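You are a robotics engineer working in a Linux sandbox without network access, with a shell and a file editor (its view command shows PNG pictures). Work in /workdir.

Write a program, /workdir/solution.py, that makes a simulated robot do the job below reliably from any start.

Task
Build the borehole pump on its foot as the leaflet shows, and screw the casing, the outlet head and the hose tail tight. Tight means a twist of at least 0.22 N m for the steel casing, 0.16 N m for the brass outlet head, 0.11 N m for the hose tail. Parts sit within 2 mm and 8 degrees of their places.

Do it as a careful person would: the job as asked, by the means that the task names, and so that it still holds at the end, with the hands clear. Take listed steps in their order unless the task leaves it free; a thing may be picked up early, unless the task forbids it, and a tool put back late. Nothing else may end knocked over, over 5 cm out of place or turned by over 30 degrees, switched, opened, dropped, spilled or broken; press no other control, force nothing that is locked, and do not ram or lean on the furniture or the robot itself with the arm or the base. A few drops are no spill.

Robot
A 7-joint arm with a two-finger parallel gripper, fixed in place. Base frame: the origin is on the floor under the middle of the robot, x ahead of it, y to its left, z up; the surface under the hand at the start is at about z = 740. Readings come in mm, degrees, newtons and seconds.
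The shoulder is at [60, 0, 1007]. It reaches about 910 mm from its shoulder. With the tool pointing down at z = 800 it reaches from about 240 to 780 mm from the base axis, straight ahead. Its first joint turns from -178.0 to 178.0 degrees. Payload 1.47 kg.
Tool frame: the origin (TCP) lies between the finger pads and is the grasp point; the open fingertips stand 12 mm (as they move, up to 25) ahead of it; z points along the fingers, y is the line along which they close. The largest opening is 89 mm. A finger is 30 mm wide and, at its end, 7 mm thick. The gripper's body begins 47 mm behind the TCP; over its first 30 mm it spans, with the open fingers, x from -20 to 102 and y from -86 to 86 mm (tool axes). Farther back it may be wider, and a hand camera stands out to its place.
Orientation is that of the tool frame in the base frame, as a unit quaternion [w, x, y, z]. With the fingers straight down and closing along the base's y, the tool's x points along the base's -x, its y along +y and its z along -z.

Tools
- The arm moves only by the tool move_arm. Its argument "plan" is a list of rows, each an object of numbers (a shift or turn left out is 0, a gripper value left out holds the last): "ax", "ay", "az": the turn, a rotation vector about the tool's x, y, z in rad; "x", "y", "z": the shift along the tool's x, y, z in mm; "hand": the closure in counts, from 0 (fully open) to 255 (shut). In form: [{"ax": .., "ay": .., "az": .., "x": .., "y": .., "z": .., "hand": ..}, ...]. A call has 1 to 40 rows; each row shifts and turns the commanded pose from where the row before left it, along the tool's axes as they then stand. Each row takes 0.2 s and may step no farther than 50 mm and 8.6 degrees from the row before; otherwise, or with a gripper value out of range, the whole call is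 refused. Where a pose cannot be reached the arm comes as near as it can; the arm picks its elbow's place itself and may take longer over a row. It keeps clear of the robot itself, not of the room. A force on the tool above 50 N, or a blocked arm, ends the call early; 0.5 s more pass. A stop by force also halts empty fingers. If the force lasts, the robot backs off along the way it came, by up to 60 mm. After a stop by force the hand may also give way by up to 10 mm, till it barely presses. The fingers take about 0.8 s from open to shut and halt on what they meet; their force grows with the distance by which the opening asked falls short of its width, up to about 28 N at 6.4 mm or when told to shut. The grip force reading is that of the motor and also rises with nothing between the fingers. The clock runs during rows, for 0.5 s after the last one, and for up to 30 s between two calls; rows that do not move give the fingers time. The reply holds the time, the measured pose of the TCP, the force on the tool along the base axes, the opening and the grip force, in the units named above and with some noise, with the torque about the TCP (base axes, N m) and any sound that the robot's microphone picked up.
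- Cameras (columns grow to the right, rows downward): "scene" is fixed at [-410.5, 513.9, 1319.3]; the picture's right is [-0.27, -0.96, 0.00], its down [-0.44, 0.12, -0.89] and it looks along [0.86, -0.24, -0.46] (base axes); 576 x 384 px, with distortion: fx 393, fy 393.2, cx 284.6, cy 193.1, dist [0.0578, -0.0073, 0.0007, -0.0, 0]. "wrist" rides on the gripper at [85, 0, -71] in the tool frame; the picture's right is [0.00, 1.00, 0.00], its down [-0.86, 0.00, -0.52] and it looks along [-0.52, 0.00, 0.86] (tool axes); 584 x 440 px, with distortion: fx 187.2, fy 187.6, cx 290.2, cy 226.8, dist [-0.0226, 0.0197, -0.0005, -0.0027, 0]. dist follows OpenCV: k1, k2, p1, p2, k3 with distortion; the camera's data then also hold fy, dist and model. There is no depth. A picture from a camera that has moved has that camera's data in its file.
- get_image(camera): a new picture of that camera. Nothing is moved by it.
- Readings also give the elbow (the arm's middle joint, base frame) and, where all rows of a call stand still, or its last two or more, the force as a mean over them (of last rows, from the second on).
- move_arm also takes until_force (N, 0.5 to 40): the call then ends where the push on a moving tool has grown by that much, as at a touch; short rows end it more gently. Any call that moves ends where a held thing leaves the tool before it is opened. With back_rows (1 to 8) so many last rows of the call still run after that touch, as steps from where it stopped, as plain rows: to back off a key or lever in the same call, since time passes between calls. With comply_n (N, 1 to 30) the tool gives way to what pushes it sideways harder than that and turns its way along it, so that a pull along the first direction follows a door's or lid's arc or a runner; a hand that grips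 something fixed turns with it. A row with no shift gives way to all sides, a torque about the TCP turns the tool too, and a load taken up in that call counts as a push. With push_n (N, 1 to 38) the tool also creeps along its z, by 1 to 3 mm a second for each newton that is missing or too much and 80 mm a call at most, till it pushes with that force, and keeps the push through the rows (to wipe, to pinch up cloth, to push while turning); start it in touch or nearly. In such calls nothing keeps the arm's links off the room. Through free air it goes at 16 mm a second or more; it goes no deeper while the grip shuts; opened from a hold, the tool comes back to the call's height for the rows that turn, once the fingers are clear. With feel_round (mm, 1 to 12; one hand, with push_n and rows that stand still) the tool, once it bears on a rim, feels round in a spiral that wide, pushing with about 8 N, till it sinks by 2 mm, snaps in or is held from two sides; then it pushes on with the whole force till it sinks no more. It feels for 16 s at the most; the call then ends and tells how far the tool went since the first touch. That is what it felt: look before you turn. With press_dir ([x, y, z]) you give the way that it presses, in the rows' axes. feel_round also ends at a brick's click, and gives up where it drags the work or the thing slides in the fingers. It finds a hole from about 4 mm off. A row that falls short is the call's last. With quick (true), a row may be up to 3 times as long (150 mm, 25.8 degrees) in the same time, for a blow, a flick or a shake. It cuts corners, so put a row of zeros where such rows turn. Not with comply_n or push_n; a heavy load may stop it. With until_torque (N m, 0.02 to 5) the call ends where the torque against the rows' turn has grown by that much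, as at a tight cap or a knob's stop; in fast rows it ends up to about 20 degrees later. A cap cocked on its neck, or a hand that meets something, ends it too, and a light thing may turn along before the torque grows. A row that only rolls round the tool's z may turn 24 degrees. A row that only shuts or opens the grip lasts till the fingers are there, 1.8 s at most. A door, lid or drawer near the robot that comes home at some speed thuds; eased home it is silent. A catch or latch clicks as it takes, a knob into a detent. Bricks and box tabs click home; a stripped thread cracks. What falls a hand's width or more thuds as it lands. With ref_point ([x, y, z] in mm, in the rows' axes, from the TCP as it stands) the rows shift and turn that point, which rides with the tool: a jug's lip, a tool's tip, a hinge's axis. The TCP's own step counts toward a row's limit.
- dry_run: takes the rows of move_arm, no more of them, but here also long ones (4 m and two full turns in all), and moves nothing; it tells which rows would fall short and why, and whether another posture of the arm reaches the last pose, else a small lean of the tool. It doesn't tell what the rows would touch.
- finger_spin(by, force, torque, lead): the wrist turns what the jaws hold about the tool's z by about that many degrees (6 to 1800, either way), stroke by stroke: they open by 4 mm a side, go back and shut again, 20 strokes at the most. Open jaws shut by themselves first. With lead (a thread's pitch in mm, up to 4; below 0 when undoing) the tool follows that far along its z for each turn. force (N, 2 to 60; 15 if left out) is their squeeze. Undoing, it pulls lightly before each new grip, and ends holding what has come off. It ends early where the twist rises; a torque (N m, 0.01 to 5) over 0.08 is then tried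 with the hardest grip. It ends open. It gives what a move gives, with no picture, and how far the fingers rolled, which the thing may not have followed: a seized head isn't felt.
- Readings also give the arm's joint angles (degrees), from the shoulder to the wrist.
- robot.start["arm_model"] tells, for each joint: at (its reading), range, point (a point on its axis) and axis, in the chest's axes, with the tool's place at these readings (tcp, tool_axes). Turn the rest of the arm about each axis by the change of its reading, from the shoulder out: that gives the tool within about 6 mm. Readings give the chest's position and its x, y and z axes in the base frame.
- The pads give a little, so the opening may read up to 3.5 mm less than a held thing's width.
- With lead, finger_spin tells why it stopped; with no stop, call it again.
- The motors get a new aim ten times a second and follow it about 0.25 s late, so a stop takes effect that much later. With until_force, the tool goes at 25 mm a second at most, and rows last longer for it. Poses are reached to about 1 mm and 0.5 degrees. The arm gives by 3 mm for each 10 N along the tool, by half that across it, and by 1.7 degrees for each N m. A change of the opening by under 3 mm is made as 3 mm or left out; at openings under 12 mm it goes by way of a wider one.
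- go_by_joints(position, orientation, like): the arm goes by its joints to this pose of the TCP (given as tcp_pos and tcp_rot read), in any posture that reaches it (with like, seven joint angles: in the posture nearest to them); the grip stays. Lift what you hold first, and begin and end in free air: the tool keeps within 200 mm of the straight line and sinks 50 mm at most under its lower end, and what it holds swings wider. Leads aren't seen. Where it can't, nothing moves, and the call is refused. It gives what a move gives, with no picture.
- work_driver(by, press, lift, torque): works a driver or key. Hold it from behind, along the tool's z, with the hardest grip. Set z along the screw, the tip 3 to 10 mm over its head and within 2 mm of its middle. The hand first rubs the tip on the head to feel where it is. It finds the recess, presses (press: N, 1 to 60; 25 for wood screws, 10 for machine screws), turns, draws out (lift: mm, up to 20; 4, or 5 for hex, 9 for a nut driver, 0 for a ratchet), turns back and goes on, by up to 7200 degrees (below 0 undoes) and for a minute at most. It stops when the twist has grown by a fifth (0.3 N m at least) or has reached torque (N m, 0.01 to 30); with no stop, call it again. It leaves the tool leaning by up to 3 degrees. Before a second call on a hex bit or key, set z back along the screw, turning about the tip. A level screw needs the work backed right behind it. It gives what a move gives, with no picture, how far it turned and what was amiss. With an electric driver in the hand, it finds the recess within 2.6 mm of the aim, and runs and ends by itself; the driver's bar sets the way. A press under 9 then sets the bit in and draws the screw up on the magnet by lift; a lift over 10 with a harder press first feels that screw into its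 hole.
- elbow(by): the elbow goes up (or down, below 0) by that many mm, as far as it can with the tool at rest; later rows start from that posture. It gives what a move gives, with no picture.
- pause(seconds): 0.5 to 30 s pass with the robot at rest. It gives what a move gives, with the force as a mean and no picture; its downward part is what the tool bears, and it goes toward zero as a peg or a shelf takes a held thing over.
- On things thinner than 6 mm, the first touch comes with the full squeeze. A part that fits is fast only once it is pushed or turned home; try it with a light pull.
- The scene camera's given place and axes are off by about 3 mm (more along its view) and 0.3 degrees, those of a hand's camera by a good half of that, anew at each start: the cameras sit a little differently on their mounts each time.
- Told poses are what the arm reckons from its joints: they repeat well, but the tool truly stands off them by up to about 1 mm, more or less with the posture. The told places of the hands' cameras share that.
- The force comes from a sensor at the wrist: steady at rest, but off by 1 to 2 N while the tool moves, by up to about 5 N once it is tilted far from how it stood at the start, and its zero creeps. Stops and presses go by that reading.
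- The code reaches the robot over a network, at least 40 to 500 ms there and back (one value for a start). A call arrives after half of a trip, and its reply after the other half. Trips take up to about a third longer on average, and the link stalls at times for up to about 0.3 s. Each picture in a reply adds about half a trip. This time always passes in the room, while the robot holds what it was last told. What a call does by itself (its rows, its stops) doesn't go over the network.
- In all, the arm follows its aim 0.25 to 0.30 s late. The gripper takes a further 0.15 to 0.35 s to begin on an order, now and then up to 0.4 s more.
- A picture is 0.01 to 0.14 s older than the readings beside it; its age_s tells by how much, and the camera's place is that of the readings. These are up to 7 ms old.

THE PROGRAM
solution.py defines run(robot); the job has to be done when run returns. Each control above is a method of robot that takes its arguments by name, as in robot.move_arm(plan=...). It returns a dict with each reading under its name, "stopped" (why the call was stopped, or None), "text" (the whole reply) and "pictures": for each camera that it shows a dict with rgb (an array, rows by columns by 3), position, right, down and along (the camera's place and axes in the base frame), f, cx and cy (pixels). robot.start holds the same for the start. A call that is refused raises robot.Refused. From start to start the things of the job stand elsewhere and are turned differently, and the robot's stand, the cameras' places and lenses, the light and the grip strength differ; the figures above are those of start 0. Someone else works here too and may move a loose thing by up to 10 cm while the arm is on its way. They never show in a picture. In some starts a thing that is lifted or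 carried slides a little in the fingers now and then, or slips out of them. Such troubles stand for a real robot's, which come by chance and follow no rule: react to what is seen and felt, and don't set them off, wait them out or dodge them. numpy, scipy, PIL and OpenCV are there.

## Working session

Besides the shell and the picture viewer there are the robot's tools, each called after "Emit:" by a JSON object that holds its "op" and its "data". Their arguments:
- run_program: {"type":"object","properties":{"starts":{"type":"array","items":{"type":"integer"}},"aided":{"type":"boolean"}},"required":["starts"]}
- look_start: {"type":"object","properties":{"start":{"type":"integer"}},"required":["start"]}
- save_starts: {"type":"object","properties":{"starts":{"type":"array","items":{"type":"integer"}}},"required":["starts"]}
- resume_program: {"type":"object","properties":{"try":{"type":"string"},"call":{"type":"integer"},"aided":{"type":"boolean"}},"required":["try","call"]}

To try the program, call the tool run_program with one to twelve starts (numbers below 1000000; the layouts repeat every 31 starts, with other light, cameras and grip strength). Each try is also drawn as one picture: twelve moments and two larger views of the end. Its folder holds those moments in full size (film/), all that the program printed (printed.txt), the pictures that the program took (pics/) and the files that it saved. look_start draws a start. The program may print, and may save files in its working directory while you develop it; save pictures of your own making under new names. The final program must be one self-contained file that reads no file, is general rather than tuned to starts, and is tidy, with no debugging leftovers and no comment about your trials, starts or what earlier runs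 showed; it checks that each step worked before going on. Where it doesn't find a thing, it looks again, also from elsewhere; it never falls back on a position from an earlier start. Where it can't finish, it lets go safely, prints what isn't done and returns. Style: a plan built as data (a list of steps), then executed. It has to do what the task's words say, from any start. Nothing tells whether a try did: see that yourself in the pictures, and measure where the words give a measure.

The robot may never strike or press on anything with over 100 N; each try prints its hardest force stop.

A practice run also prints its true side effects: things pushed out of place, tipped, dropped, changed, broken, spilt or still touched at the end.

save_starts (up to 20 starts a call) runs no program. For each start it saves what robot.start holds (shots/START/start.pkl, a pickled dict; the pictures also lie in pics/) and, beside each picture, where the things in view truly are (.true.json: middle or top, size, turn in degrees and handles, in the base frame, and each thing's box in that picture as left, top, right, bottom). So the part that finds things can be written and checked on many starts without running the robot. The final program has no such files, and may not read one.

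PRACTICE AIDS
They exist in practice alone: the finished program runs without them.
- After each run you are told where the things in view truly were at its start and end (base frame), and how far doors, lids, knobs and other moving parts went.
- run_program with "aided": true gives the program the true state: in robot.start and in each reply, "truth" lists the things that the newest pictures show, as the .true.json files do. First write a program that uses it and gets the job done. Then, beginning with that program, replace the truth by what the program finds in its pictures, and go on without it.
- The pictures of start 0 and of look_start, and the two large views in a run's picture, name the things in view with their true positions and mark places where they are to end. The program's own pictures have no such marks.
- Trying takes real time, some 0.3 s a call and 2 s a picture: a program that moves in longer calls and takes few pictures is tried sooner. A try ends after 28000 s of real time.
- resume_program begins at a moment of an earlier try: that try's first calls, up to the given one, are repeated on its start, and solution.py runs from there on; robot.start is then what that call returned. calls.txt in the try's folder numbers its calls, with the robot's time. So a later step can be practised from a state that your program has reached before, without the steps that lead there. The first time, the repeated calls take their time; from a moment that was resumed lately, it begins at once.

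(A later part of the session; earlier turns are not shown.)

```bash
cd /workdir && cat src/c_vision.py
```

```text
# ---------------------------------------------------------------- pictures

def ramp(value, low, high):
    return np.clip((value - low) / (high - low), 0, 1).astype(np.float32)


def blur(image, sigma):
    return cv2.GaussianBlur(np.asarray(image, np.float32), (0, 0), sigma)


def sample(image, pixels):
    return ndimage.map_coordinates(image, [pixels[..., 1], pixels[..., 0]], order=1, output=np.float32)


def fill(mask, pixels, value=1.0):
    cv2.fillConvexPoly(mask, cv2.convexHull(np.int32(pixels.reshape(-1, 2) * 16)), value, shift=4)


class View:
    """A picture with its camera. Colours are measured against the bench's own, seen at the points `ground`."""

    def __init__(self, picture, ground=np.zeros((0, 3)), hand=(), mount=np.zeros(6)):
        self.told = np.array([picture[name] for name in ("position", "right", "down", "along")], float)
        self.remount(mount)
        self.focus, self.middle = np.array([picture["f"], picture["fy"]]), np.array([picture["cx"], picture["cy"]])
        self.lens = picture["dist"]
        rgb = blur(picture["rgb"], 0.6)
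        self.clear = np.ones(rgb.shape[:2], np.float32)
        for piece in hand:
            fill(self.clear, self.project(piece), 0.0)
        self.clear = cv2.erode(self.clear, np.ones((3, 3)))
        columns, rows = np.int32(self.project(ground[self.sees(ground)])).T
        colour = rgb / (np.median(rgb[rows, columns], axis=0) if len(rows) > 20 else np.median(rgb, axis=(0, 1)))
        self._sort_colours(colour)

    def remount(self, mount):
        """Corrects the told camera by a shift and a turn along its own axes."""
        self.position, self.axes = self.told[0] + mount[:3] @ self.told[1:], turn(mount[3:]).T @ self.told[1:]
        return self

    def _sort_colours(self, colour):
        red, green, blue = np.moveaxis(colour, 2, 0)
        grey = colour.mean(axis=2)
        warm, tint = (red - blue) / (grey + 0.15), (green - (red + blue) / 2) / (grey + 0.15)
        neutral = ramp(np.abs(warm), 0.2, 0.1) * ramp(np.abs(tint), 0.1, 0.05)
        light = np.ones_like(grey)
        for low in (0.72, 0.8, 0.85):
            plain = (np.abs(warm) < 0.05) & (np.abs(tint) < 0.04) & (grey > low * light) & (grey < 1.25 * light)
            light = (blur(grey * plain, 14) + 0.003) / (blur(plain, 14) + 0.003)
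        shade = grey / light
        slope = np.hypot(*np.gradient(shade))
        steel = np.maximum(ramp(np.abs(shade - 0.97), 0.12, 0.3), ramp(blur(slope, 1), 0.025, 0.07))
        self.edges = np.dstack(np.gradient(blur(np.log(grey + 0.1), 0.6)))
        self.edges /= np.maximum(np.linalg.norm(self.edges, axis=2, keepdims=True), 0.05)
        # how surely a pixel has each colour, and a measure of that colour that mixes linearly at edges
        self.likeness = {
            "blue": ramp(warm, -0.1, -0.3),
            "cream": ramp(warm + 0.045 * ramp(shade, 1.05, 1.3), 0.075, 0.125) * ramp(warm, 0.35, 0.25) * ramp(tint, -0.1, -0.04),
            "black": ramp(shade, 0.85, 0.68) * neutral,
            "green": ramp(tint, 0.08, 0.22),
            "red": ramp(tint, -0.1, -0.3),
            "brass": ramp(warm, 0.15, 0.45) * ramp(tint + 0.15 * ramp(shade, 0.4, 0.25), 0.025, 0.06) * ramp(tint, 0.3, 0.2),
            "steel": steel * neutral,
            "bench": ramp(np.abs(blur(warm, 1)), 0.09, 0.05) * ramp(np.abs(tint), 0.08, 0.04)
                     * ramp(shade, 0.55, 0.7) * ramp(grey, 1.42, 1.3),
        }
        self.contrast = {"blue": blue - red, "cream": grey + 2.5 * np.minimum(red - blue, 0.3), "black": -grey,
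                         "green": green - (red + blue) / 2, "red": red - green, "brass": (red + green) / 2 - blue,
                         "steel": -grey, "bright": grey}

    def project(self, points):
        local = (points - self.position) @ self.axes.T
        flat = np.clip(local[..., :2] / np.maximum(local[..., 2:], 1), -2.5, 2.5)
        x, y = flat[..., 0], flat[..., 1]
        k1, k2, p1, p2, _ = self.lens
        square = np.minimum(x * x + y * y, 4.5)
        bulge = 1 + square * (k1 + square * k2) + 2 * (p1 * y + p2 * x)
        return np.stack([x * bulge + p2 * square, y * bulge + p1 * square], -1) * self.focus + self.middle

    def warp(self, image, points):
        """The image at a grid of points in the room."""
        return cv2.remap(image, self.project(points).astype(np.float32), None, cv2.INTER_LINEAR)

    def sees(self, points):
        return sample(self.clear, self.project(points)) > 0.99

    def is_over(self, point):
        return apart(self.position, point) < 0.9 * (self.position - point)[2]

    def scale(self, point):
        """Pixels for each mm at that point."""
        return self.focus[0] / max((point - self.position) @ self.axes[2], 1)

    def silhouette(self, part, margin=0):
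        """Where the part shows its colour, as a mask within a window of the picture, and that window."""
        kind = part.kind
        pixels = self.project(part.rings([*kind.outline, (kind.bore, 0), (kind.bore, kind.height)]))
        size = self.clear.shape[::-1]
        low = np.clip(np.int32(pixels.min(axis=(0, 1))) - margin - 1, 0, np.subtract(size, 1))
        high = np.clip(np.int32(pixels.max(axis=(0, 1))) + margin + 3, low + 1, size)
        fine = (pixels - low) * 3 + 1
        mask, near, far = np.zeros((3, 3 * (high[1] - low[1]), 3 * (high[0] - low[0])), np.float32)
        for section in range(kind.stem, len(kind.outline) - 1):
            fill(mask, fine[section:section + 2])
        if kind.stem and (self.position - part.centre) @ part.axis < 0:
            fill(mask, fine[:2], 0.0)
        if kind.bore:
            fill(near, fine[-1])
            fill(far, fine[-2])
        mask = cv2.resize(mask * (1 - near * far), tuple(high - low), interpolation=cv2.INTER_AREA)
        return mask, np.s_[low[1]:high[1], low[0]:high[0]]

    def blank(self, part):
        """Takes what the part covers out of all further matching."""
        mask, window = self.silhouette(replace(part, kind=replace(part.kind, stem=False)), margin=3)
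        self.clear[window] *= cv2.dilate(mask, np.ones((3, 3))) < 0.3


def evidence(views, part):
    """The area in mm² that the part covers in its own colour, less what it covers in others.

    Steel mirrors the bench, so for it the edges along its outline count too.
    """
    total, steel = 0.0, part.kind.colour == "steel"
    for view in views:
        (mask, window), scale = view.silhouette(part, margin=1), view.scale(part.centre)
        gain = mask * (view.likeness[part.kind.colour][window] - (0.35 if steel else 0.5))
        if steel and min(mask.shape) > 1:
            gain += 8 * scale * np.abs(np.sum(np.dstack(np.gradient(mask)) * view.edges[window], axis=2))
        total += (gain * view.clear[window]).sum() / scale ** 2
    return total


def agreement(views, part):
    """From 0 to 1: the part's colour fills its outline and ends there."""
    inside, outside = np.full(2, 1e-3), np.full(2, 1e-3)
    for view in views:
        mask, window = view.silhouette(part, margin=5)
        band = (cv2.dilate(mask, np.ones((9, 9))) > 0.5) & (cv2.dilate(mask, np.ones((3, 3))) < 0.5)
        clear, likeness = view.clear[window], view.likeness[part.kind.colour][window]
        inside += (mask * clear * likeness).sum(), (mask * clear).sum()
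        outside += (band * clear * likeness).sum(), (band * clear).sum()
    return inside[0] / (inside[1] + 10) - outside[0] / (outside[1] + 10)


def climb(score, start, spread, tries):
    """A random search for the top of score that narrows as it goes; returns the best numbers and their score."""
    numbers, top = np.array(start, float), score(*start)
    for step in np.random.default_rng(0).normal(0, spread, (tries, len(spread))) * np.geomspace(1, 0.07, tries)[:, None]:
        if (value := score(*(numbers + step))) > top:
            numbers, top = numbers + step, value
    return numbers, top


def tipped(part, shift, swing):
    """The part moved by shift and swung about its middle by a rotation vector."""
    return replace(part, centre=part.centre + shift, axis=turn(swing) @ part.axis)


def match_pose(views, kind, place, upright=0.07):
    """The pose near place that explains the views best. Another has to beat standing upright by the given share."""
    def lying(place, tilt, towards, tries):
        reach = 5 + kind.height / 15
        found, top = climb(lambda x, y, towards: evidence(views, Part.resting(kind, (x, y), tilt, towards)),
                           (*place[:2], towards), (reach, reach, 15), tries)
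        return top, Part.resting(kind, found, tilt, found[2])

    top, part = lying(place, 0, 0, 90)
    margin = 0.07 * abs(top) + 20
    rivals = [lying(part.centre, tilt, towards, 40) for tilt in kind.rests[1:]
              for towards in (range(0, 360, 45) if tilt < 180 else [0])]
    rivals = [lying(rival.centre, rival.tilt, bearing(rival.axis), 300)
              for score, rival in sorted(rivals, key=lambda rival: -rival[0])[:3] if score > top - margin]
    if rivals and max(score for score, _ in rivals) > top + upright * abs(top) + 20:
        top, part = max(rivals, key=lambda rival: rival[0])

    pivots = part.rings([(1, 0)], CIRCLE[[0, 6]])[0] - part.at(0)

    def propped(*change):
        moved = tipped(part, change[:3], change[3:] @ pivots)
        return replace(moved, centre=moved.centre + max(0, TABLE - moved.lowest) * UP)

    change, free_top = climb(lambda *change: evidence(views, propped(*change)), np.zeros(5), (3, 3, 6, 12, 12), 200)
    return propped(*change) if free_top > top + margin else part


def fit_rims(view, part, reach, rise=0.3, swing=np.zeros(3)):
    """Fits the part's rims to the edges in one picture.

    The part may be off by reach across, by about rise in height and by about the rotation vector swing.
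    Returns the part and the share of its surest rim that lies on an edge.
    """
    corners, sides = np.array([[rim[:2]] * 72 for rim in part.rims], float), np.repeat([rim[2] for rim in part.rims], 72)
    for ring, points, (_, _, _, *low) in zip(corners, part.rings(corners, FINE_CIRCLE), part.rims):
        if low:   # where the wall shows, the outline runs along its lower edge
            ring[np.sum((points - points.mean(axis=0)) * (view.position - points), axis=1) > 0, 1] = low
    image, slack = view.contrast[part.kind.colour], np.array([reach, reach, rise, 1.0])

    def pixels(change):
        return view.project(tipped(part, change[:3], change[3] * swing).rings(corners, FINE_CIRCLE)).reshape(-1, 2)

    def edges(points):
        """How clearly the colour falls off across the rim at these pixels, and whether they are in sight."""
        visible = np.minimum(sample(view.clear, points + outward), sample(view.clear, points - outward)) > 0.99
        drop = visible * (sample(image, points - outward) - sample(image, points + outward))
        return np.where(sides == EITHER, np.abs(drop), sides * drop), visible

    rim = pixels(np.zeros(4)).reshape(-1, 72, 2)
    outward = (rim - rim.mean(axis=1, keepdims=True)).reshape(-1, 2)
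    outward /= np.linalg.norm(outward, axis=1, keepdims=True)
    steps = np.linspace(-reach, reach, 2 * int(reach * view.scale(part.centre)) + 3)
    shifts = grid(steps, steps, [0]).reshape(-1, 1, 3)
    drops, _ = edges(view.project(part.rings(corners, FINE_CIRCLE).reshape(-1, 3) + shifts))
    change = np.r_[shifts[np.tanh(drops / 0.3).sum(axis=1).argmax(), 0], 0]
    for span in (3.5, 2.5, 1.5, 1.5):
        rim, steps = pixels(change), np.arange(-span, span + 0.01, 0.25)[:, None]
        drops, visible = edges(rim + steps[..., None] * outward)
        weight = np.maximum(drops, 0).astype(float) ** 8 * np.exp(-(steps / span) ** 2) + 1e-30
        found = (weight * steps).sum(axis=0) / weight.sum(axis=0)
        visible = visible[np.abs(steps - found).argmin(axis=0), np.arange(len(found))]
        trust = visible * ramp(drops.max(axis=0), 0.02, 0.08)
        slopes = np.stack([100 * ((pixels(change + step / 100) - rim) * outward).sum(axis=1)
                           for step in np.diag(slack)], axis=1)
        share = change / slack
        for tolerance in np.array([2, 1, 0.6, 0.5, 0.5]) * span:
            misses = found - slopes @ (share - change / slack)
            weighted = slopes.T * trust / (1 + (misses / tolerance) ** 2) ** 2
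            share = share + np.linalg.solve(weighted @ slopes + np.eye(4), weighted @ misses - share)
        change = share * slack
    on_edge = (np.abs(misses) < 0.7) & (trust > 0.5)
    return tipped(part, change[:3], change[3] * swing), on_edge[:72].sum() / (visible[:72].sum() + 5)


def ring_values(view, image, part, radius, height):
    """The image all round the upright part."""
    return sample(image, view.project(part.at(height) + radius * FINE_CIRCLE))


def hex_corner(view, impeller):
    """The bearing of a corner of the impeller's hexagonal bore."""
    dark = sum(ring_values(view, view.contrast["black"], impeller, radius, IMPELLER.height) for radius in (5.3, 5.8))
    return float(-np.degrees(np.angle(np.fft.rfft(dark)[6])) / 6)


def mark_ratio(view, part):
    mark, image = part.kind.mark, view.contrast[part.kind.colour]
    first, second = (np.abs(np.fft.rfft(ring_values(view, image, replace(part, axis=UP), *ring)))
                     for ring in (mark.circle, mark.against))
    return first[mark.spokes] / (second[0] + 1e-6)


def on_end(views, part):
    """The part standing on one of its ends near where it is thought to be, if its rims show there; else None."""
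    kind, shares, ends = part.kind, [], []
    centre = part.centre if part.on_end and not part.stands else Part.resting(kind, part.centre).centre
    for axis in (UP, -UP) if kind.under else (UP,):
        guess = Part(kind, centre, axis)
        fits = sorted((fit_rims(view, guess, 6, 0.3 if guess.stands else 2) for view in views), key=lambda fit: -fit[1])[:2]
        shares.append(np.mean([share for _, share in fits]))
        ends.append(replace(guess, centre=np.mean([fitted.centre for fitted, _ in fits], axis=0)))
    if max(shares) < 0.5:
        return None
    if not kind.mark:
        return ends[np.argmax([share + 0.1 * (end.axis @ part.axis) for share, end in zip(shares, ends)])]
    ratios = [mark_ratio(view, ends[np.argmax(shares)]) for view in views if view.is_over(centre)]
    if not ratios:   # the mark only shows from well above
        return ends[int(part.axis[2] < 0)]
    return ends[np.abs(np.median(ratios) - (kind.mark.upright, kind.mark.upside_down)).argmin()]


def label_way_up(views, casing):
    """The standing casing, turned over if the teal band of its label shows under the middle."""
    upright, teal = replace(casing, axis=UP), 0.0
    for view in views:
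        high, low = upright.rings(((CASING.radius, 101), (CASING.radius, 44)), FINE_CIRCLE)
        seen = view.sees(high) & view.sees(low) & (np.sum((view.position - high) * FINE_CIRCLE, axis=1) > 30)
        change = sample(view.contrast["blue"], view.project(high)) - sample(view.contrast["blue"], view.project(low))
        teal += change[seen & (np.abs(change) > 0.15)].sum()
    return replace(casing, axis=np.sign(teal) * UP) if abs(teal) > 0.8 else casing


def confirm(view, part):
    """The part as a last look shows it, or None if it is not there."""
    if part.on_end and view.is_over(part.centre + part.kind.height / 2 * UP):
        return on_end([view], part)
    return part if evidence([view], part) > 0 else None


def sight_foot(view):
    """The likeliest place of the foot, a brass or shining body on a dark plate, and how likely it is."""
    points = grid(np.arange(100, 950, 3), np.arange(-750, 750, 3), [TABLE + 5])[:, :, 0]
    grey = 100 * view.warp(view.contrast["bright"], points)
    shade = grey / (cv2.medianBlur(np.uint8(np.minimum(grey, 255)), 61) + 1.0)
    dark = ramp(shade, 0.92, 0.8) * ramp(shade, 0.4, 0.5) * view.warp(view.clear, points)
    body = np.maximum(view.likeness["brass"], ramp(view.contrast["bright"], 1.3, 1.5)) * view.clear
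    body = view.warp(body, points + 45 * UP)
    spots = ramp(cv2.blur(body, (13, 13)) - cv2.blur(body, (35, 35)), 0.1, 0.5)
    patch, plates = grid(np.arange(-90, 91, 3), np.arange(-90, 91, 3), [0])[:, :, 0], []
    for facing in range(0, 180, 10):
        beyond = np.maximum(np.abs(patch @ heading(facing)) - 38, np.abs(patch @ heading(facing + 90)) - 60)
        inside, outside = (beyond < 0) & (np.linalg.norm(patch, axis=2) > 35), (beyond > 3) & (beyond < 16)
        plates.append(cv2.filter2D(dark, -1, inside / inside.sum() - outside / outside.sum()))
    score = spots * np.max(plates, axis=0)
    return float(score.max()), points[np.unravel_index(score.argmax(), score.shape)]


def bright_disc(view, point, radius, reach):
    """The middle of a bright level disc within reach of point."""
    disc = Part(Kind("disc", "bright", ((radius, 0),), ((radius, 0, INSIDE),), ()), point, UP)
    disc, share = fit_rims(view, disc, reach, rise=20)
    if share < 0.4:
        raise Trouble("the foot's bolts and shaft do not show where they should")
    return disc.centre + (disc.centre - view.position) * (point[2] - disc.centre[2]) / (disc.centre - view.position)[2]


def foot_marks(foot, facing):
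    """The heads of the two bolts and the tip of the shaft."""
    across = 50 * heading(facing + 90)
    return at_height(foot, TABLE) + np.array([7.5 * UP + across, 7.5 * UP - across, SHAFT_TIP * UP])


def measure_foot(view, place):
    """The foot's place and the way it faces, from a picture taken about straight over it."""
    place = bright_disc(view, at_height(place, TABLE + 50), 27.3, 10)
    ring = sample(view.contrast["bright"], view.project(at_height(place, TABLE + 10) + 50 * FINE_CIRCLE))
    facing = 5 * ndimage.gaussian_filter1d(np.minimum(ring[:36], ring[36:]), 1, mode="wrap").argmax() + 90
    left, right = (bright_disc(view, mark, 8.5, 5) for mark in foot_marks(place, facing)[:2])
    if abs(apart(left, right) - 100) > 6:
        raise Trouble("what looked like the foot has no bolts")
    place = (left + right) / 2
    outward = bearing(place - SHOULDER)
    return place, outward + wrap(bearing(left - right) - 90 - outward, 180)


def calibrate(views, foot, facing):
    """The foot's place and facing and the camera's mount, from pictures over the foot with the hand turned about."""
    pixels = [view.project(np.array([bright_disc(view, mark, radius, 6) for mark, radius in
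                                     zip(foot_marks(foot, facing), (8.5, 8.5, 2.7))])) for view in views]

    def misses(numbers):
        marks, mount = foot_marks(numbers[:2], numbers[2]), numbers[3:]
        return np.r_[np.ravel([view.remount(mount).project(marks) for view in views]) - np.ravel(pixels),
                     0.2 * mount / (1.5, 1.5, 4, 0.2, 0.2, 0.2)]

    fit = least_squares(misses, np.r_[foot[:2], facing, np.zeros(6)])
    if np.abs(fit.fun).max() > 0.8:
        raise Trouble("the pictures of the foot do not agree")
    return at_height(fit.x, TABLE), fit.x[2], fit.x[3:]
```

```bash
cd /workdir && cat src/d_bench.py src/e_plan.py
```

```text
# ---------------------------------------------------------------- the bench

CELL = 2.0
GRID = grid(np.arange(-520, 480, CELL), np.arange(-700, 700, CELL))
U, V = GRID[..., 0], GRID[..., 1]
LEAFLET_WIDTH = 426.0
LEAFLET_PROFILE = ((-4, 0), (171, 265), (231, 0))   # from the side: (how far behind its lower edge, height)
ASKEW = range(-6, 7)                                # how far it may be turned against the foot


def disc(radius):
    return cv2.getStructuringElement(cv2.MORPH_ELLIPSE, (2 * round(radius / CELL) + 1,) * 2)


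def from_above(views, points, colour):
    """For each view: how much a grid of points shows a colour, and where it is seen."""
    both = np.array([view.warp(np.dstack([view.likeness[colour], view.clear]), points) for view in views])
    return both[..., 0], np.float32(both[..., 1] > 0.99)


def largest_patch(mask):
    labels, _ = ndimage.label(mask)
    return labels == np.bincount(labels.ravel(), weights=mask.ravel()).argmax()


class Bench:
    """What stands on the bench, in a frame at the pump's foot: u away from the robot and v to the left."""

    def __init__(self, foot, facing):
        self.foot, self.facing = at_height(foot, TABLE), facing
        self.ahead = np.array([heading(facing), heading(facing + 90)])
        self.ground = self.point(grid(np.arange(-200, 150, 12), np.arange(-420, 380, 12))).reshape(-1, 3)
        self.built = FOOT_TOP   # the height of the pump's body so far
        self.parts = []
        self.top = np.zeros(U.shape, bool)           # where the bench top is
        self.fixed = np.zeros(U.shape, np.float32)   # the heights of all that is neither part nor pump
        self.leaflet = None                          # its corners
        self.backdrop = None                         # the heights of the leaflet and of the wall behind it
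        self.keep_free = np.zeros((0, 3))            # points that the arm needs for the step in hand

    def add_to_pump(self, step):
        self.built = max(self.built, step.seat + step.kind.height)
        self.keep_free = np.zeros((0, 3))

    def point(self, uv, height=0.0):
        return self.foot + np.asarray(uv) @ self.ahead + height * UP

    def cells(self, points):
        index = np.rint(((points - self.foot) @ self.ahead.T - GRID[0, 0]) / CELL).astype(int)
        return np.clip(index[..., 0], 0, U.shape[0] - 1), np.clip(index[..., 1], 0, U.shape[1] - 1)

    def on_pump(self, kind, height):
        """A part upright on the pump's axis with its lower end at that height."""
        return Part(kind, self.foot + (height + kind.height / 2) * UP, UP)

    def of_kind(self, kind):
        return [part for part in self.parts if part.kind is kind]

    def burdens(self, part):
        """The other parts that lie on this one or lean on it."""
        return [other for other in self.parts if other is not part and not other.stands
                and part.touches(other.surface(), 2) and other.centre[2] > part.centre[2] - 3]

    def heights(self, parts, built):
        """How high everything stands over the bench, with these loose parts and the pump built that high (0: left out)."""
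        heights, radii = self.fixed.copy(), np.hypot(U, V)
        for within, height in (((np.abs(U) < 39) & (np.abs(V) < 61), 7), (np.hypot(U, np.abs(V) - 50) < 10, 14),
                               (radii < 36, 28), (radii < 29, built), (radii < 7, SHAFT_TIP)) if built else ():
            heights[within] = np.maximum(heights[within], height)
        for part in parts:
            points = part.surface()
            np.maximum.at(heights, self.cells(points), points[:, 2] - TABLE)
        return heights

    def blank_fixtures(self, view):
        """Takes the pump and the leaflet out of a view."""
        fill(view.clear, view.project(self.point(grid((-41, 41), (-63, 63)), 6)), 0.0)
        for radius, height in ((33, self.built + 3), (9, SHAFT_TIP + 3)):
            fill(view.clear, view.project(self.foot + np.array([radius * CIRCLE, radius * CIRCLE + height * UP])), 0.0)
        if self.leaflet is not None:
            fill(view.clear, view.project(np.linspace(self.leaflet[:, None], self.leaflet[None], 8)), 0.0)

    def take_stock(self, views, wanted):
        """Finds the loose parts of the kinds in the list `wanted`, and maps all else that stands about."""
        if self.leaflet is None:
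            self._find_leaflet(views)
        for view in views:
            self.blank_fixtures(view)
        plain = self._plain(views)[0]
        front = U[plain.sum(axis=1) > 150].min()
        self.top = (U > front) & (cv2.morphologyEx(np.uint8(plain), cv2.MORPH_CLOSE, np.ones((45, 45))) > 0)
        self.parts = []
        if CASING in wanted and (casing := self._find_standing_casing(views, U > front)):
            self._note(views, casing)
        for kind in (POPPET, GUIDE, SCREEN, HEAD, IMPELLER, DIFFUSER, CASING, TAIL):
            for part in islice(self._find(views, kind, self.top), wanted.count(kind) - len(self.of_kind(kind))):
                self._note(views, part)
        plain, seen = self._plain(views)
        for part in self.parts:
            plain[self.cells(part.surface(1))] = True
        clutter = cv2.morphologyEx(np.uint8(seen & ~plain & (U > front + 8)), cv2.MORPH_OPEN, disc(6))
        tallest = CASING.height if CASING in wanted and not self.of_kind(CASING) else 50
        self.fixed = np.float32(np.maximum(tallest * clutter, self.backdrop))

    def find_again(self, views, part):
        """Replaces a part by what close views show near its place; returns that, or None."""
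        self.parts.remove(part)
        for view in views:
            self.blank_fixtures(view)
            for other in self.parts:
                if other.kind is part.kind or part.kind.colour == "steel":
                    view.blank(other)
        near = np.linalg.norm(self.point(GRID) - at_height(part.centre, TABLE), axis=2) < 130
        found = (self._find_standing_casing(views, near) if part.kind is CASING else None) \
            or next(self._find(views, part.kind, near & self.top), None)
        if found is None or found.on_end:
            found = on_end(views, found or part) or found and match_pose(views, part.kind, found.centre, upright=0)
        if found is None:
            return None
        turned = replace(found, axis=-found.axis)
        if part.kind.drum and (not found.on_end or part.kind is CASING) and turned.axis @ part.axis > 0.5:
            found = turned   # its ends look alike, so it is taken to point as it did before
        self.parts.append(label_way_up(views, found) if part.kind is CASING and found.on_end else found)
        return self.parts[-1]

    def free_places(self):
        """The most open places within easy reach."""
        points, free = self.point(GRID), self.top & (self.heights(self.parts, self.built) == 0)
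        free[self.cells(self.keep_free[self.keep_free[:, 2] < TABLE + CASING.height + 20])] = False
        space = CELL * cv2.distanceTransform(np.uint8(free), cv2.DIST_L2, 5)
        reach = np.linalg.norm((points - SHOULDER)[..., :2], axis=2)
        score = np.minimum(space, 90) - 0.3 * np.maximum(np.abs(reach - 540) - 70, 0) - np.hypot(U, V) / 50
        for _ in range(5):
            peak = np.unravel_index(score.argmax(), score.shape)
            yield points[peak]
            score[np.linalg.norm(points - points[peak], axis=2) < 50] = -np.inf

    def _note(self, views, part):
        self.parts.append(part)
        for view in views:
            view.blank(part)

    def _plain(self, views):
        """Where the bare bench shows, and where anything does."""
        bench, seen = from_above(views, self.point(GRID), "bench")
        plain = cv2.morphologyEx(np.uint8((bench * seen).max(axis=0) > 0.5), cv2.MORPH_OPEN, disc(4))
        return largest_patch(plain), seen.max(axis=0) > 0

    def _find_leaflet(self, views):
        """The leaflet leans back from its lower edge, and hides a wide strip of the bench behind the foot."""
        bench, seen = from_above(views, self.point(GRID), "bench")
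        hidden = ((1 - bench) * seen).sum(axis=0) / (seen.sum(axis=0) + 0.01)
        patch, scores = grid(np.arange(-50, 51, CELL), np.arange(-250, 251, CELL), [0])[:, :, 0], []
        for askew in ASKEW:
            back, side = patch @ heading(askew), np.abs(patch @ heading(askew + 90)) - LEAFLET_WIDTH / 2
            inside = (back > 0) & (back < 24) & (side < 0)
            outside = (np.abs(back) < 24) & (side < 24) & ~inside
            scores.append(cv2.filter2D(hidden, -1, inside / inside.sum() - outside / outside.sum()))
        scores = np.array(scores) * ((U > 60) & (U < 300) & (np.abs(V) < 200))
        if scores.max() < 0.35:
            raise Trouble("the leaflet is not in sight")
        askew, *cell = np.unravel_index(scores.argmax(), scores.shape)
        edge, way = self.point(GRID[tuple(cell)]), self.facing + ASKEW[askew]
        self.leaflet = np.array([edge + back * heading(way) + side * (LEAFLET_WIDTH / 2 + 3) * heading(way + 90) + z * UP
                                 for side in (-1, 1) for back, z in LEAFLET_PROFILE])
        back, side = np.moveaxis((self.point(GRID) - edge) @ np.transpose([heading(way), heading(way + 90)]), 2, 0)
        sheet = np.interp(back, *np.transpose(LEAFLET_PROFILE[:2])) + 8
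        self.backdrop = np.maximum(sheet * ((back > -4) & (np.abs(side) < LEAFLET_WIDTH / 2 + 3)),
                                   600 * (U > GRID[tuple(cell)][0] + LEAFLET_PROFILE[-1][0]))

    def _find_standing_casing(self, views, within):
        """The casing's side has the bench's colour, but its dark mouth shows from everywhere."""
        dark, seen = from_above(views, self.point(GRID, CASING.height), "black")
        mouth, around = disc(20) / disc(20).sum(), disc(40) - np.pad(disc(30), 5)
        scores = [np.where(cv2.erode(visible, disc(8)), cv2.filter2D(image, -1, mouth)
                           - cv2.filter2D(image, -1, around / around.sum()), 9) for image, visible in zip(dark, seen)]
        score = np.min(scores, axis=0) * (np.sum(np.less(scores, 9), axis=0) > 1) * within
        peak = np.unravel_index(blur(score, 1).argmax(), score.shape)
        return on_end(views, Part.resting(CASING, self.point(GRID[peak]))) if score[peak] > 0.25 else None

    def _find(self, views, kind, within):
        """Yields parts of a kind, trying the places where a patch of its colour and size has bench round it."""
        points = self.point(GRID[::2, ::2], min(kind.height / 2, kind.radius))
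        (colour, seen), (bench, _) = from_above(views, points, kind.colour), from_above(views, points, "bench")

        def mean(images, size):
            box = (round(kind.radius * size / (4 * CELL)) * 2 + 1,) * 2
            return cv2.blur((images * seen).sum(axis=0), box) / (cv2.blur(seen.sum(axis=0), box) + 0.3)

        spots = (mean(colour, 1.8) - mean(colour, 4.5)) * ramp(mean(bench, 4.5), 0.1, 0.4) * within[::2, ::2]
        misses = 0
        while misses < 4 and spots.max() > 0.05:
            peak = np.unravel_index(spots.argmax(), spots.shape)
            nearest = sorted(views, key=lambda view: (not view.sees(points[peak][None])[0],
                                                      apart(view.position, points[peak])))[:4]
            part = match_pose(nearest, kind, points[peak])
            for centre in (points[peak], part.centre):
                spots[np.linalg.norm((points - centre)[..., :2], axis=2) < kind.radius + 8] = 0
            if agreement(nearest, part) > (0.25 if kind.colour == "steel" else 0.45):
                yield part
            else:
                misses += 1


# ---------------------------------------------------------------- grips and ways

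GAP = 6.0                       # the pads stand this far off a part before they close on it
HOVER = 60.0                    # the hand comes straight down on its work from at least this high
MARGINS = (2, 4, 8, 14, 22)
SLACK = 6.0                     # in passing, the joints may go this much nearer to their limits than at work
LEANS = (-33, -15, 0, 15, 33, 45, 57)


def fitting_point(width):
    """The point of the pads where a part's axis crosses their tips."""
    return np.array([-11.0, 0.0, fingertip(width)])


@dataclass(frozen=True, eq=False)
class Grip:
    """A part between the pads: its middle and its axis in the tool frame, and its width there."""
    kind: Kind
    centre: np.ndarray
    axis: np.ndarray
    width: float

    @staticmethod
    def of(part, pose, width):
        return Grip(part.kind, (part.centre - pose.at) @ pose.axes, part.axis @ pose.axes, width)

    @property
    def lean(self):
        """The lean at which the part stands upright."""
        return float(np.degrees(np.arctan2(self.axis[0], -self.axis[2])))

    def held(self, pose):
        return Part(self.kind, pose.to_room(self.centre), pose.axes @ self.axis)

    def upright(self, point, yaw):
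        """The pose that holds the part upright with its lower end at point."""
        return Pose.placing(self.centre - self.kind.height / 2 * self.axis, point, yaw, self.lean)

    def set_down(self, place, yaw, lean):
        pose = Pose.placing(self.centre, place, yaw, lean)
        return pose.raised(TABLE - self.held(pose).lowest)


@dataclass(frozen=True, eq=False)
class Pick:
    """A way to take a part. With lean_after it is only taken to be set down at that lean in the open."""
    part: Part
    pose: Pose
    width: float
    lean_after: float = None
    gain: float = 0.0    # how much the grip is worth apart from the room round it
    gap: float = GAP

    @property
    def opening(self):
        return self.width + 2 * self.gap

    @property
    def grip(self):
        return Grip.of(self.part, self.pose, self.width)

    def narrowed(self):
        return replace(self, gap=GAP / 2, gain=self.gain - 6)

    def merit(self, relief, tried=()):
        if self.part.touches(self.pose.to_room(hand_points(round(self.opening))[1]), 1):
            return None
        merit = relief.merit(self.pose, self.opening, least=4 if self.gap == GAP else 2)
        repeats = sum(apart(pose.at, self.pose.at) < 15 and abs(wrap(pose.yaw - self.pose.yaw)) < 25 for pose in tried)
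        askew = abs(self.part.axis @ self.pose.axes[:, 1])
        return merit if merit is None else merit + self.gain - 6 * repeats - 20 * askew


def approaches(part):
    """The yaws at which the pads close across the part, each with its tilt towards the camera's side."""
    flat = min(part.tilt, 180 - part.tilt) < 8
    yaws = bearing(part.centre - SHOULDER) + np.arange(-140, 141, 10) if flat \
        else bearing(part.axis) + np.array([0, 180, -8, 8, 172, 188])
    return [(yaw, np.degrees(np.arctan2(part.axis @ heading(yaw), part.axis[2]))) for yaw in yaws]


def fitting_picks(part):
    """Grips in which the part can go straight onto the pump. A drum only shows which way up it is when on end."""
    kind, width = part.kind, part.kind.width_at(part.kind.hold)
    if kind.drum and not part.on_end:
        return []
    return [Pick(part, Pose.placing(fitting_point(width), part.at(kind.hold), yaw, lean - tilt), width, gain=-2 * rank)
            for rank, lean in enumerate(kind.leans) for yaw, tilt in approaches(part)
            if LEANS[0] <= lean - tilt <= LEANS[-1]]


def moving_picks(part):
    """Grips for moving the part into the open and turning it as far towards upright as the bench allows."""
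    kind, picks = part.kind, []
    height = max(kind.waist, kind.height - 30) if part.tilt < 45 else min(kind.waist, 30) if part.tilt > 135 else kind.waist
    width = kind.width_at(height)
    for yaw, tilt in approaches(part):
        for lean in LEANS:
            swings = [(rest, wrap(tilt - side * rest)) for rest in kind.rests for side in (1, -1)] + [(part.tilt, 0)]
            rest, swing = next(pair for pair in swings if LEANS[0] - 12 <= lean + pair[1] <= LEANS[-1] + 12)
            after = float(np.clip(lean + swing, LEANS[0], LEANS[-1]))
            lying = Part.resting(kind, part.centre, rest)
            point = pad_point(width, (lean, after), [it.at(height)[2] - it.lowest for it in (part, lying)])
            if point is not None:
                gain = (part.tilt - rest - abs(lean + swing - after)) / 4 - abs(lean - 15) / 20
                picks.append(Pick(part, Pose.placing(point, part.at(height), yaw, lean), width, after, gain))
    return picks


def pad_point(width, leans, heights):
    """The innermost point of the pads that keeps them off the bench when held at these leans and heights."""
    x, depth = grid(np.arange(-12, 13), np.arange(9)).reshape(-1, 2).T
    clear = np.all([depth * np.cos(lean) + 15 * abs(np.sin(lean)) + x * np.sin(lean) < height - 2
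                    for lean, height in zip(np.radians(leans), heights)], axis=0)
    pick = (clear * (np.minimum(depth + 3, 15 - np.abs(x)) + (depth + 15 - np.abs(x)) / 100)).argmax()
    return np.array([x[pick], 0.0, fingertip(width) - depth[pick]]) if clear.any() else None


def tight_picks(part):
    return [pick.narrowed() for pick in fitting_picks(part) + moving_picks(part)]


def eased(pose, lean):
    """The pose at another lean, with the wrist drawn into the middle of its reach."""
    wrist = pose.to_room(WRIST) - SHOULDER
    wrist = SHOULDER + np.clip(np.hypot(*wrist[:2]), 400, 480) * heading(bearing(wrist))
    return Pose.placing(WRIST, wrist, pose.yaw, lean).at_height(pose.at[2])


class Relief:
    """The heights on the bench, grown by several margins, to keep the arm clear of them."""

    def __init__(self, bench, kinematics, parts, built):
        self.cells, self.kinematics = bench.cells, kinematics
        heights = bench.heights(parts, built)
        grown = {margin: cv2.dilate(heights, disc(margin)) for margin in MARGINS}
        self.levels = {margin: TABLE + level + margin * (level > 0) for margin, level in grown.items()}

    def points(self, pose, opening, grip=None, slack=0):
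        """Points all over the hand, its load and the links, or None if the arm cannot be at pose."""
        links = self.kinematics.link_points(pose, slack)
        if links is None:
            return None
        pads, hand = hand_points(round(opening))
        load = [grip.held(pose).surface(8, CIRCLE) + UP] if grip else []
        return np.vstack([pose.to_room(pads), pose.to_room(hand) - 3 * UP, links - 8 * UP, *load])

    def room(self, pose, opening, grip=None):
        """The margin by which the arm clears everything at pose and straight above it; 0 if it does not."""
        points = self.points(pose, opening, grip)
        if points is None:
            return 0
        cells = self.cells(points)
        room = max((margin for margin, level in self.levels.items() if (points[:, 2] > level[cells]).all()), default=0)
        return room if room and self.kinematics.link_points(pose.raised(HOVER)) is not None else 0

    def merit(self, pose, opening, grip=None, side=0.0, least=4):
        """How good a pose is to work at, or None: mostly its room, then a wrist well bent to the given side."""
        room = self.room(pose, opening, grip)
        return min(room, 14) - abs(abs(pose.roll) - 70) / 20 - 5 * (side * pose.roll < 0) if room >= least else None

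    def lifted(self, pose, opening, grip=None, margin=MARGINS[-1]):
        """The pose raised till all is clear by the margin, or None if the arm cannot be there."""
        for _ in range(6):
            points = self.points(pose, opening, grip, SLACK)
            if points is None:
                return None
            lack = (np.maximum(self.levels[margin][self.cells(points)], TABLE + 15) - points[:, 2]).max()
            if lack < 1:
                return pose
            pose = pose.raised(lack)
        return None

    def route(self, start, goal, grip):
        """A low way for a held part from over start to over goal, or None. It is as direct and roomy as may be."""
        detours = ([], [eased(start, start.lean), eased(goal, goal.lean)], [eased(start, 0), eased(goal, 0)])
        ways = (self._way([start, *detour, goal], grip, margin) for margin in (22, 8, 4) for detour in detours)
        return next((way for way in ways if way), None)

    def _way(self, stations, grip, margin):
        low = min(station.at[2] for station in stations)
        level = [station.at_height(low + 20) for station in stations]
        way = []
        for pose in [stations[0].at_height(max(stations[0].at[2], low + 20)),
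                     *(pose for a, b in zip(level, level[1:]) for pose in a.way_to(b, margin + 3))]:
            way.append(self.lifted(pose, grip.width, grip, margin))
            if way[-1] is None:
                return None
        heights = ndimage.maximum_filter1d([pose.at[2] for pose in way], 3)
        heights = np.minimum(np.maximum.accumulate(heights), np.maximum.accumulate(heights[::-1])[::-1])
        way = [pose.at_height(z) for pose, z in zip(way, heights)]
        return way if all(self.kinematics.link_points(pose, SLACK) is not None for pose in way) else None


def best(options, merit, works=lambda option: True):
    """The option with the highest merit among those that work, or None."""
    rated = [(rating, option) for option in options if (rating := merit(option)) is not None]
    return next((option for _, option in sorted(rated, key=lambda pair: -pair[0])[:25] if works(option)), None)
```

```bash
cd /workdir && cat src/f_arm.py; cat dev/skip.py; cat dev/sub.py
```

```text
# ---------------------------------------------------------------- the arm

CRUISE = TABLE + 355   # the empty hand travels at this height, over everything on the bench


class Arm:
    """The robot's controls in terms of poses. Rows count from the commanded pose, which is kept in `pose`."""

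    def __init__(self, robot):
        self.robot, self.reading = robot, robot.start
        self.kinematics = Kinematics(robot.start)
        self.pose = self.measured
        self.mount = np.zeros(6)

    @property
    def opening(self):
        return self.reading["opening"]

    @property
    def measured(self):
        yaw, pitch, roll = Rotation.from_quat(np.roll(self.reading["tcp_rot"], -1)).as_euler("ZYX", degrees=True)
        return Pose(np.array(self.reading["tcp_pos"]), yaw, -pitch, wrap(roll - 180))

    def within_reach(self, pose, slack=0):
        """The pose drawn in, pushed out or moved off the robot's back as far as the arm needs."""
        wrist = pose.to_room(WRIST) - SHOULDER
        out, forward = np.hypot(*wrist[:2]), np.clip(bearing(wrist), -95, 95)
        poses = (pose.shifted((out + by) * heading(forward) - at_height(wrist, 0))
                 for by in sorted(range(-300, 200, 15), key=abs))
        return next((pose for pose in poses if self.kinematics.link_points(pose, slack) is not None), pose)

    def overhead(self, pose):
        return self.within_reach(pose.at_height(max(CRUISE, pose.at[2])))

    def _rows(self, poses, **options):
        rows = []
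        for before, after in zip([self.pose, *poses], poses):
            change = np.r_[before.axes.T @ (after.at - before.at), cv2.Rodrigues(before.axes.T @ after.axes)[0].ravel()]
            rows.append(dict(zip(("x", "y", "z", "ax", "ay", "az"), change.tolist())))
        for first in range(0, len(rows), 40):
            self.reading = self.robot.move_arm(plan=rows[first:first + 40], **options)
            self.pose = poses[:first + 40][-1]
            if self.reading["stopped"]:
                break
        return self.reading["stopped"]

    def _through(self, goals, step):
        return [pose for before, goal in zip([self.pose, *goals], goals) for pose in before.way_to(goal, step)]

    def move(self, *goals, step=40.0):
        """Moves through the goals in free air. Where the lean changes much, the elbow is kept from swinging out."""
        way = self._through(goals, step)
        for stretch in np.array_split(way, min(int(np.ptp([pose.lean for pose in way]) / 25) + 1, len(way))):
            self._rows(list(stretch))
            self._arrive(stretch[-1])
            if abs(self.reading["joint angles"][2]) > 15:
                self.reading = self.robot.elbow(by=100)
        self._arrive(goals[-1])

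    def pull_up(self, by):
        if self._rows(self.pose.way_to(self.pose.raised(by), 5), until_force=15):
            self.pose = self.measured
            raise Trouble(self.reading["stopped"])

    def _arrive(self, goal):
        """Checks that the tool is at goal, and takes out a small error."""
        if not self.reading["stopped"] and 4 < np.linalg.norm(self.measured.at - goal.at) < 20:
            self.pose = self.measured
            self._rows(self.pose.way_to(goal))
        if self.reading["stopped"] or np.linalg.norm(self.measured.at - goal.at) > 7:
            self.pose = self.measured
            raise Trouble(self.reading["stopped"] or "the arm fell short")
        self.pose = goal

    def lower(self, goal, force, gently=10.0):
        """Sinks straight down to goal, the last mm gently. Returns how far over goal a touch stops the tool."""
        near = goal.raised(np.clip(self.pose.at[2] - goal.at[2], 0, gently))
        stopped = self._rows(self.pose.way_to(near, 10) + near.way_to(goal, 2), until_force=force)
        if "as much as was asked" not in (stopped or ""):
            self._arrive(goal)
            return 0.0
        self.pose = goal.at_height(self.measured.at[2])
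        return self.pose.at[2] - goal.at[2]

    def feel_down(self, force, radius):
        """Presses down and feels round for the hole."""
        self.reading = self.robot.move_arm(plan=[{}] * 3, push_n=force, feel_round=radius,
                                           press_dir=(self.pose.axes.T @ -UP).tolist())
        self.pose = self.measured

    def jump(self, goal):
        """Goes by the joints, which also brings the elbow back up. A long swing is made in several hops."""
        way = self.pose.way_to(goal, step=100)
        for hop in np.array_split(way, len(way) // 14 + 1):
            joints = self.kinematics.solve(hop[-1])
            if joints is None:
                raise Trouble("a pose is out of reach")
            try:
                self.reading = self.robot.go_by_joints(
                    position=hop[-1].at.tolist(), like=joints.tolist(),
                    orientation=np.roll(Rotation.from_matrix(hop[-1].axes).as_quat(), 1).tolist())
                self._arrive(hop[-1])
            except self.robot.Refused:
                self.move(hop[-1])

    def rise(self):
        """Goes straight up to the cruising height, giving way only to the limits of the reach."""
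        if self.pose.at[2] < CRUISE - 1:
            heights = np.linspace(self.pose.at[2], CRUISE, int((CRUISE - self.pose.at[2]) / 38) + 2)[1:]
            self._rows(self._through([self.within_reach(self.pose.at_height(z), SLACK) for z in heights], 45))
            if self.reading["stopped"] or self.measured.at[2] < CRUISE - 7:
                self.pose = self.measured
                self.jump(self.overhead(eased(self.pose, 15)))

    def cruise(self, goal):
        """Takes the empty hand up, across and down to goal."""
        self.rise()
        self.jump(self.overhead(goal))
        if goal.at[2] < CRUISE:
            self.move(goal)

    def set_opening(self, width):
        self.reading = self.robot.move_arm(plan=[{"hand": float(np.clip((89.2 - width) / 0.351, 0, 255))}])

    def spin(self, angle, torque):
        """Screws the part between the pads in, or out if the angle is below 0. Tells whether the torque was reached."""
        for _ in range(3):
            self.reading = self.robot.finger_spin(by=angle, force=20, torque=torque, lead=np.copysign(PITCH, angle))
            self.pose = self.measured
            angle -= self.reading.get("fingers rolled", angle)
            if self.reading["stopped"] or abs(angle) < 10:
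                break
        return "rose to the torque" in (self.reading["stopped"] or "")

    def meets_twist(self, torque):
        """Rolls the hand on by a few degrees. Tells whether the torque was reached."""
        self.reading = self.robot.move_arm(plan=[{"az": np.radians(0.4)}] * 15, until_torque=torque)
        self.pose = self.measured
        return "torque" in (self.reading["stopped"] or "")

    def look(self, ground=np.zeros((0, 3))):
        picture = self.robot.get_image(camera="wrist")["pictures"]["wrist"]
        return self.view(picture, ground)

    def view(self, picture, ground=np.zeros((0, 3))):
        pieces = hand_pieces(min(self.opening, 89))
        return View(picture, ground, [self.measured.to_room(piece) for piece in pieces[:6] + pieces[8:9]], self.mount)


# ---- development: only the threaded parts, and each is undone once
_feel = Job.feel_foot
def _feel_skip(self):
    _feel(self); del self.todo[:-3]
Job.feel_foot = _feel_skip
_tighten, _count = Job.tighten, {}
def _tighten_fail(self, step, height):
    _count[step] = _count.get(step, 0) + 1
    return _tighten(self, step, height) and _count[step] > 2
Job.tighten = _tighten_fail
_trace(None, 'label_way_up')
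def sub(f,a,b,n=1):
    f='/workdir/src/'+[x for x in __import__('os').listdir('/workdir/src') if x.startswith(f)][0]
    s=open(f).read(); assert s.count(a)>=1,(f,a); assert n==0 or s.count(a)==n,(f,a,s.count(a)); open(f,'w').write(s.replace(a,b))
```

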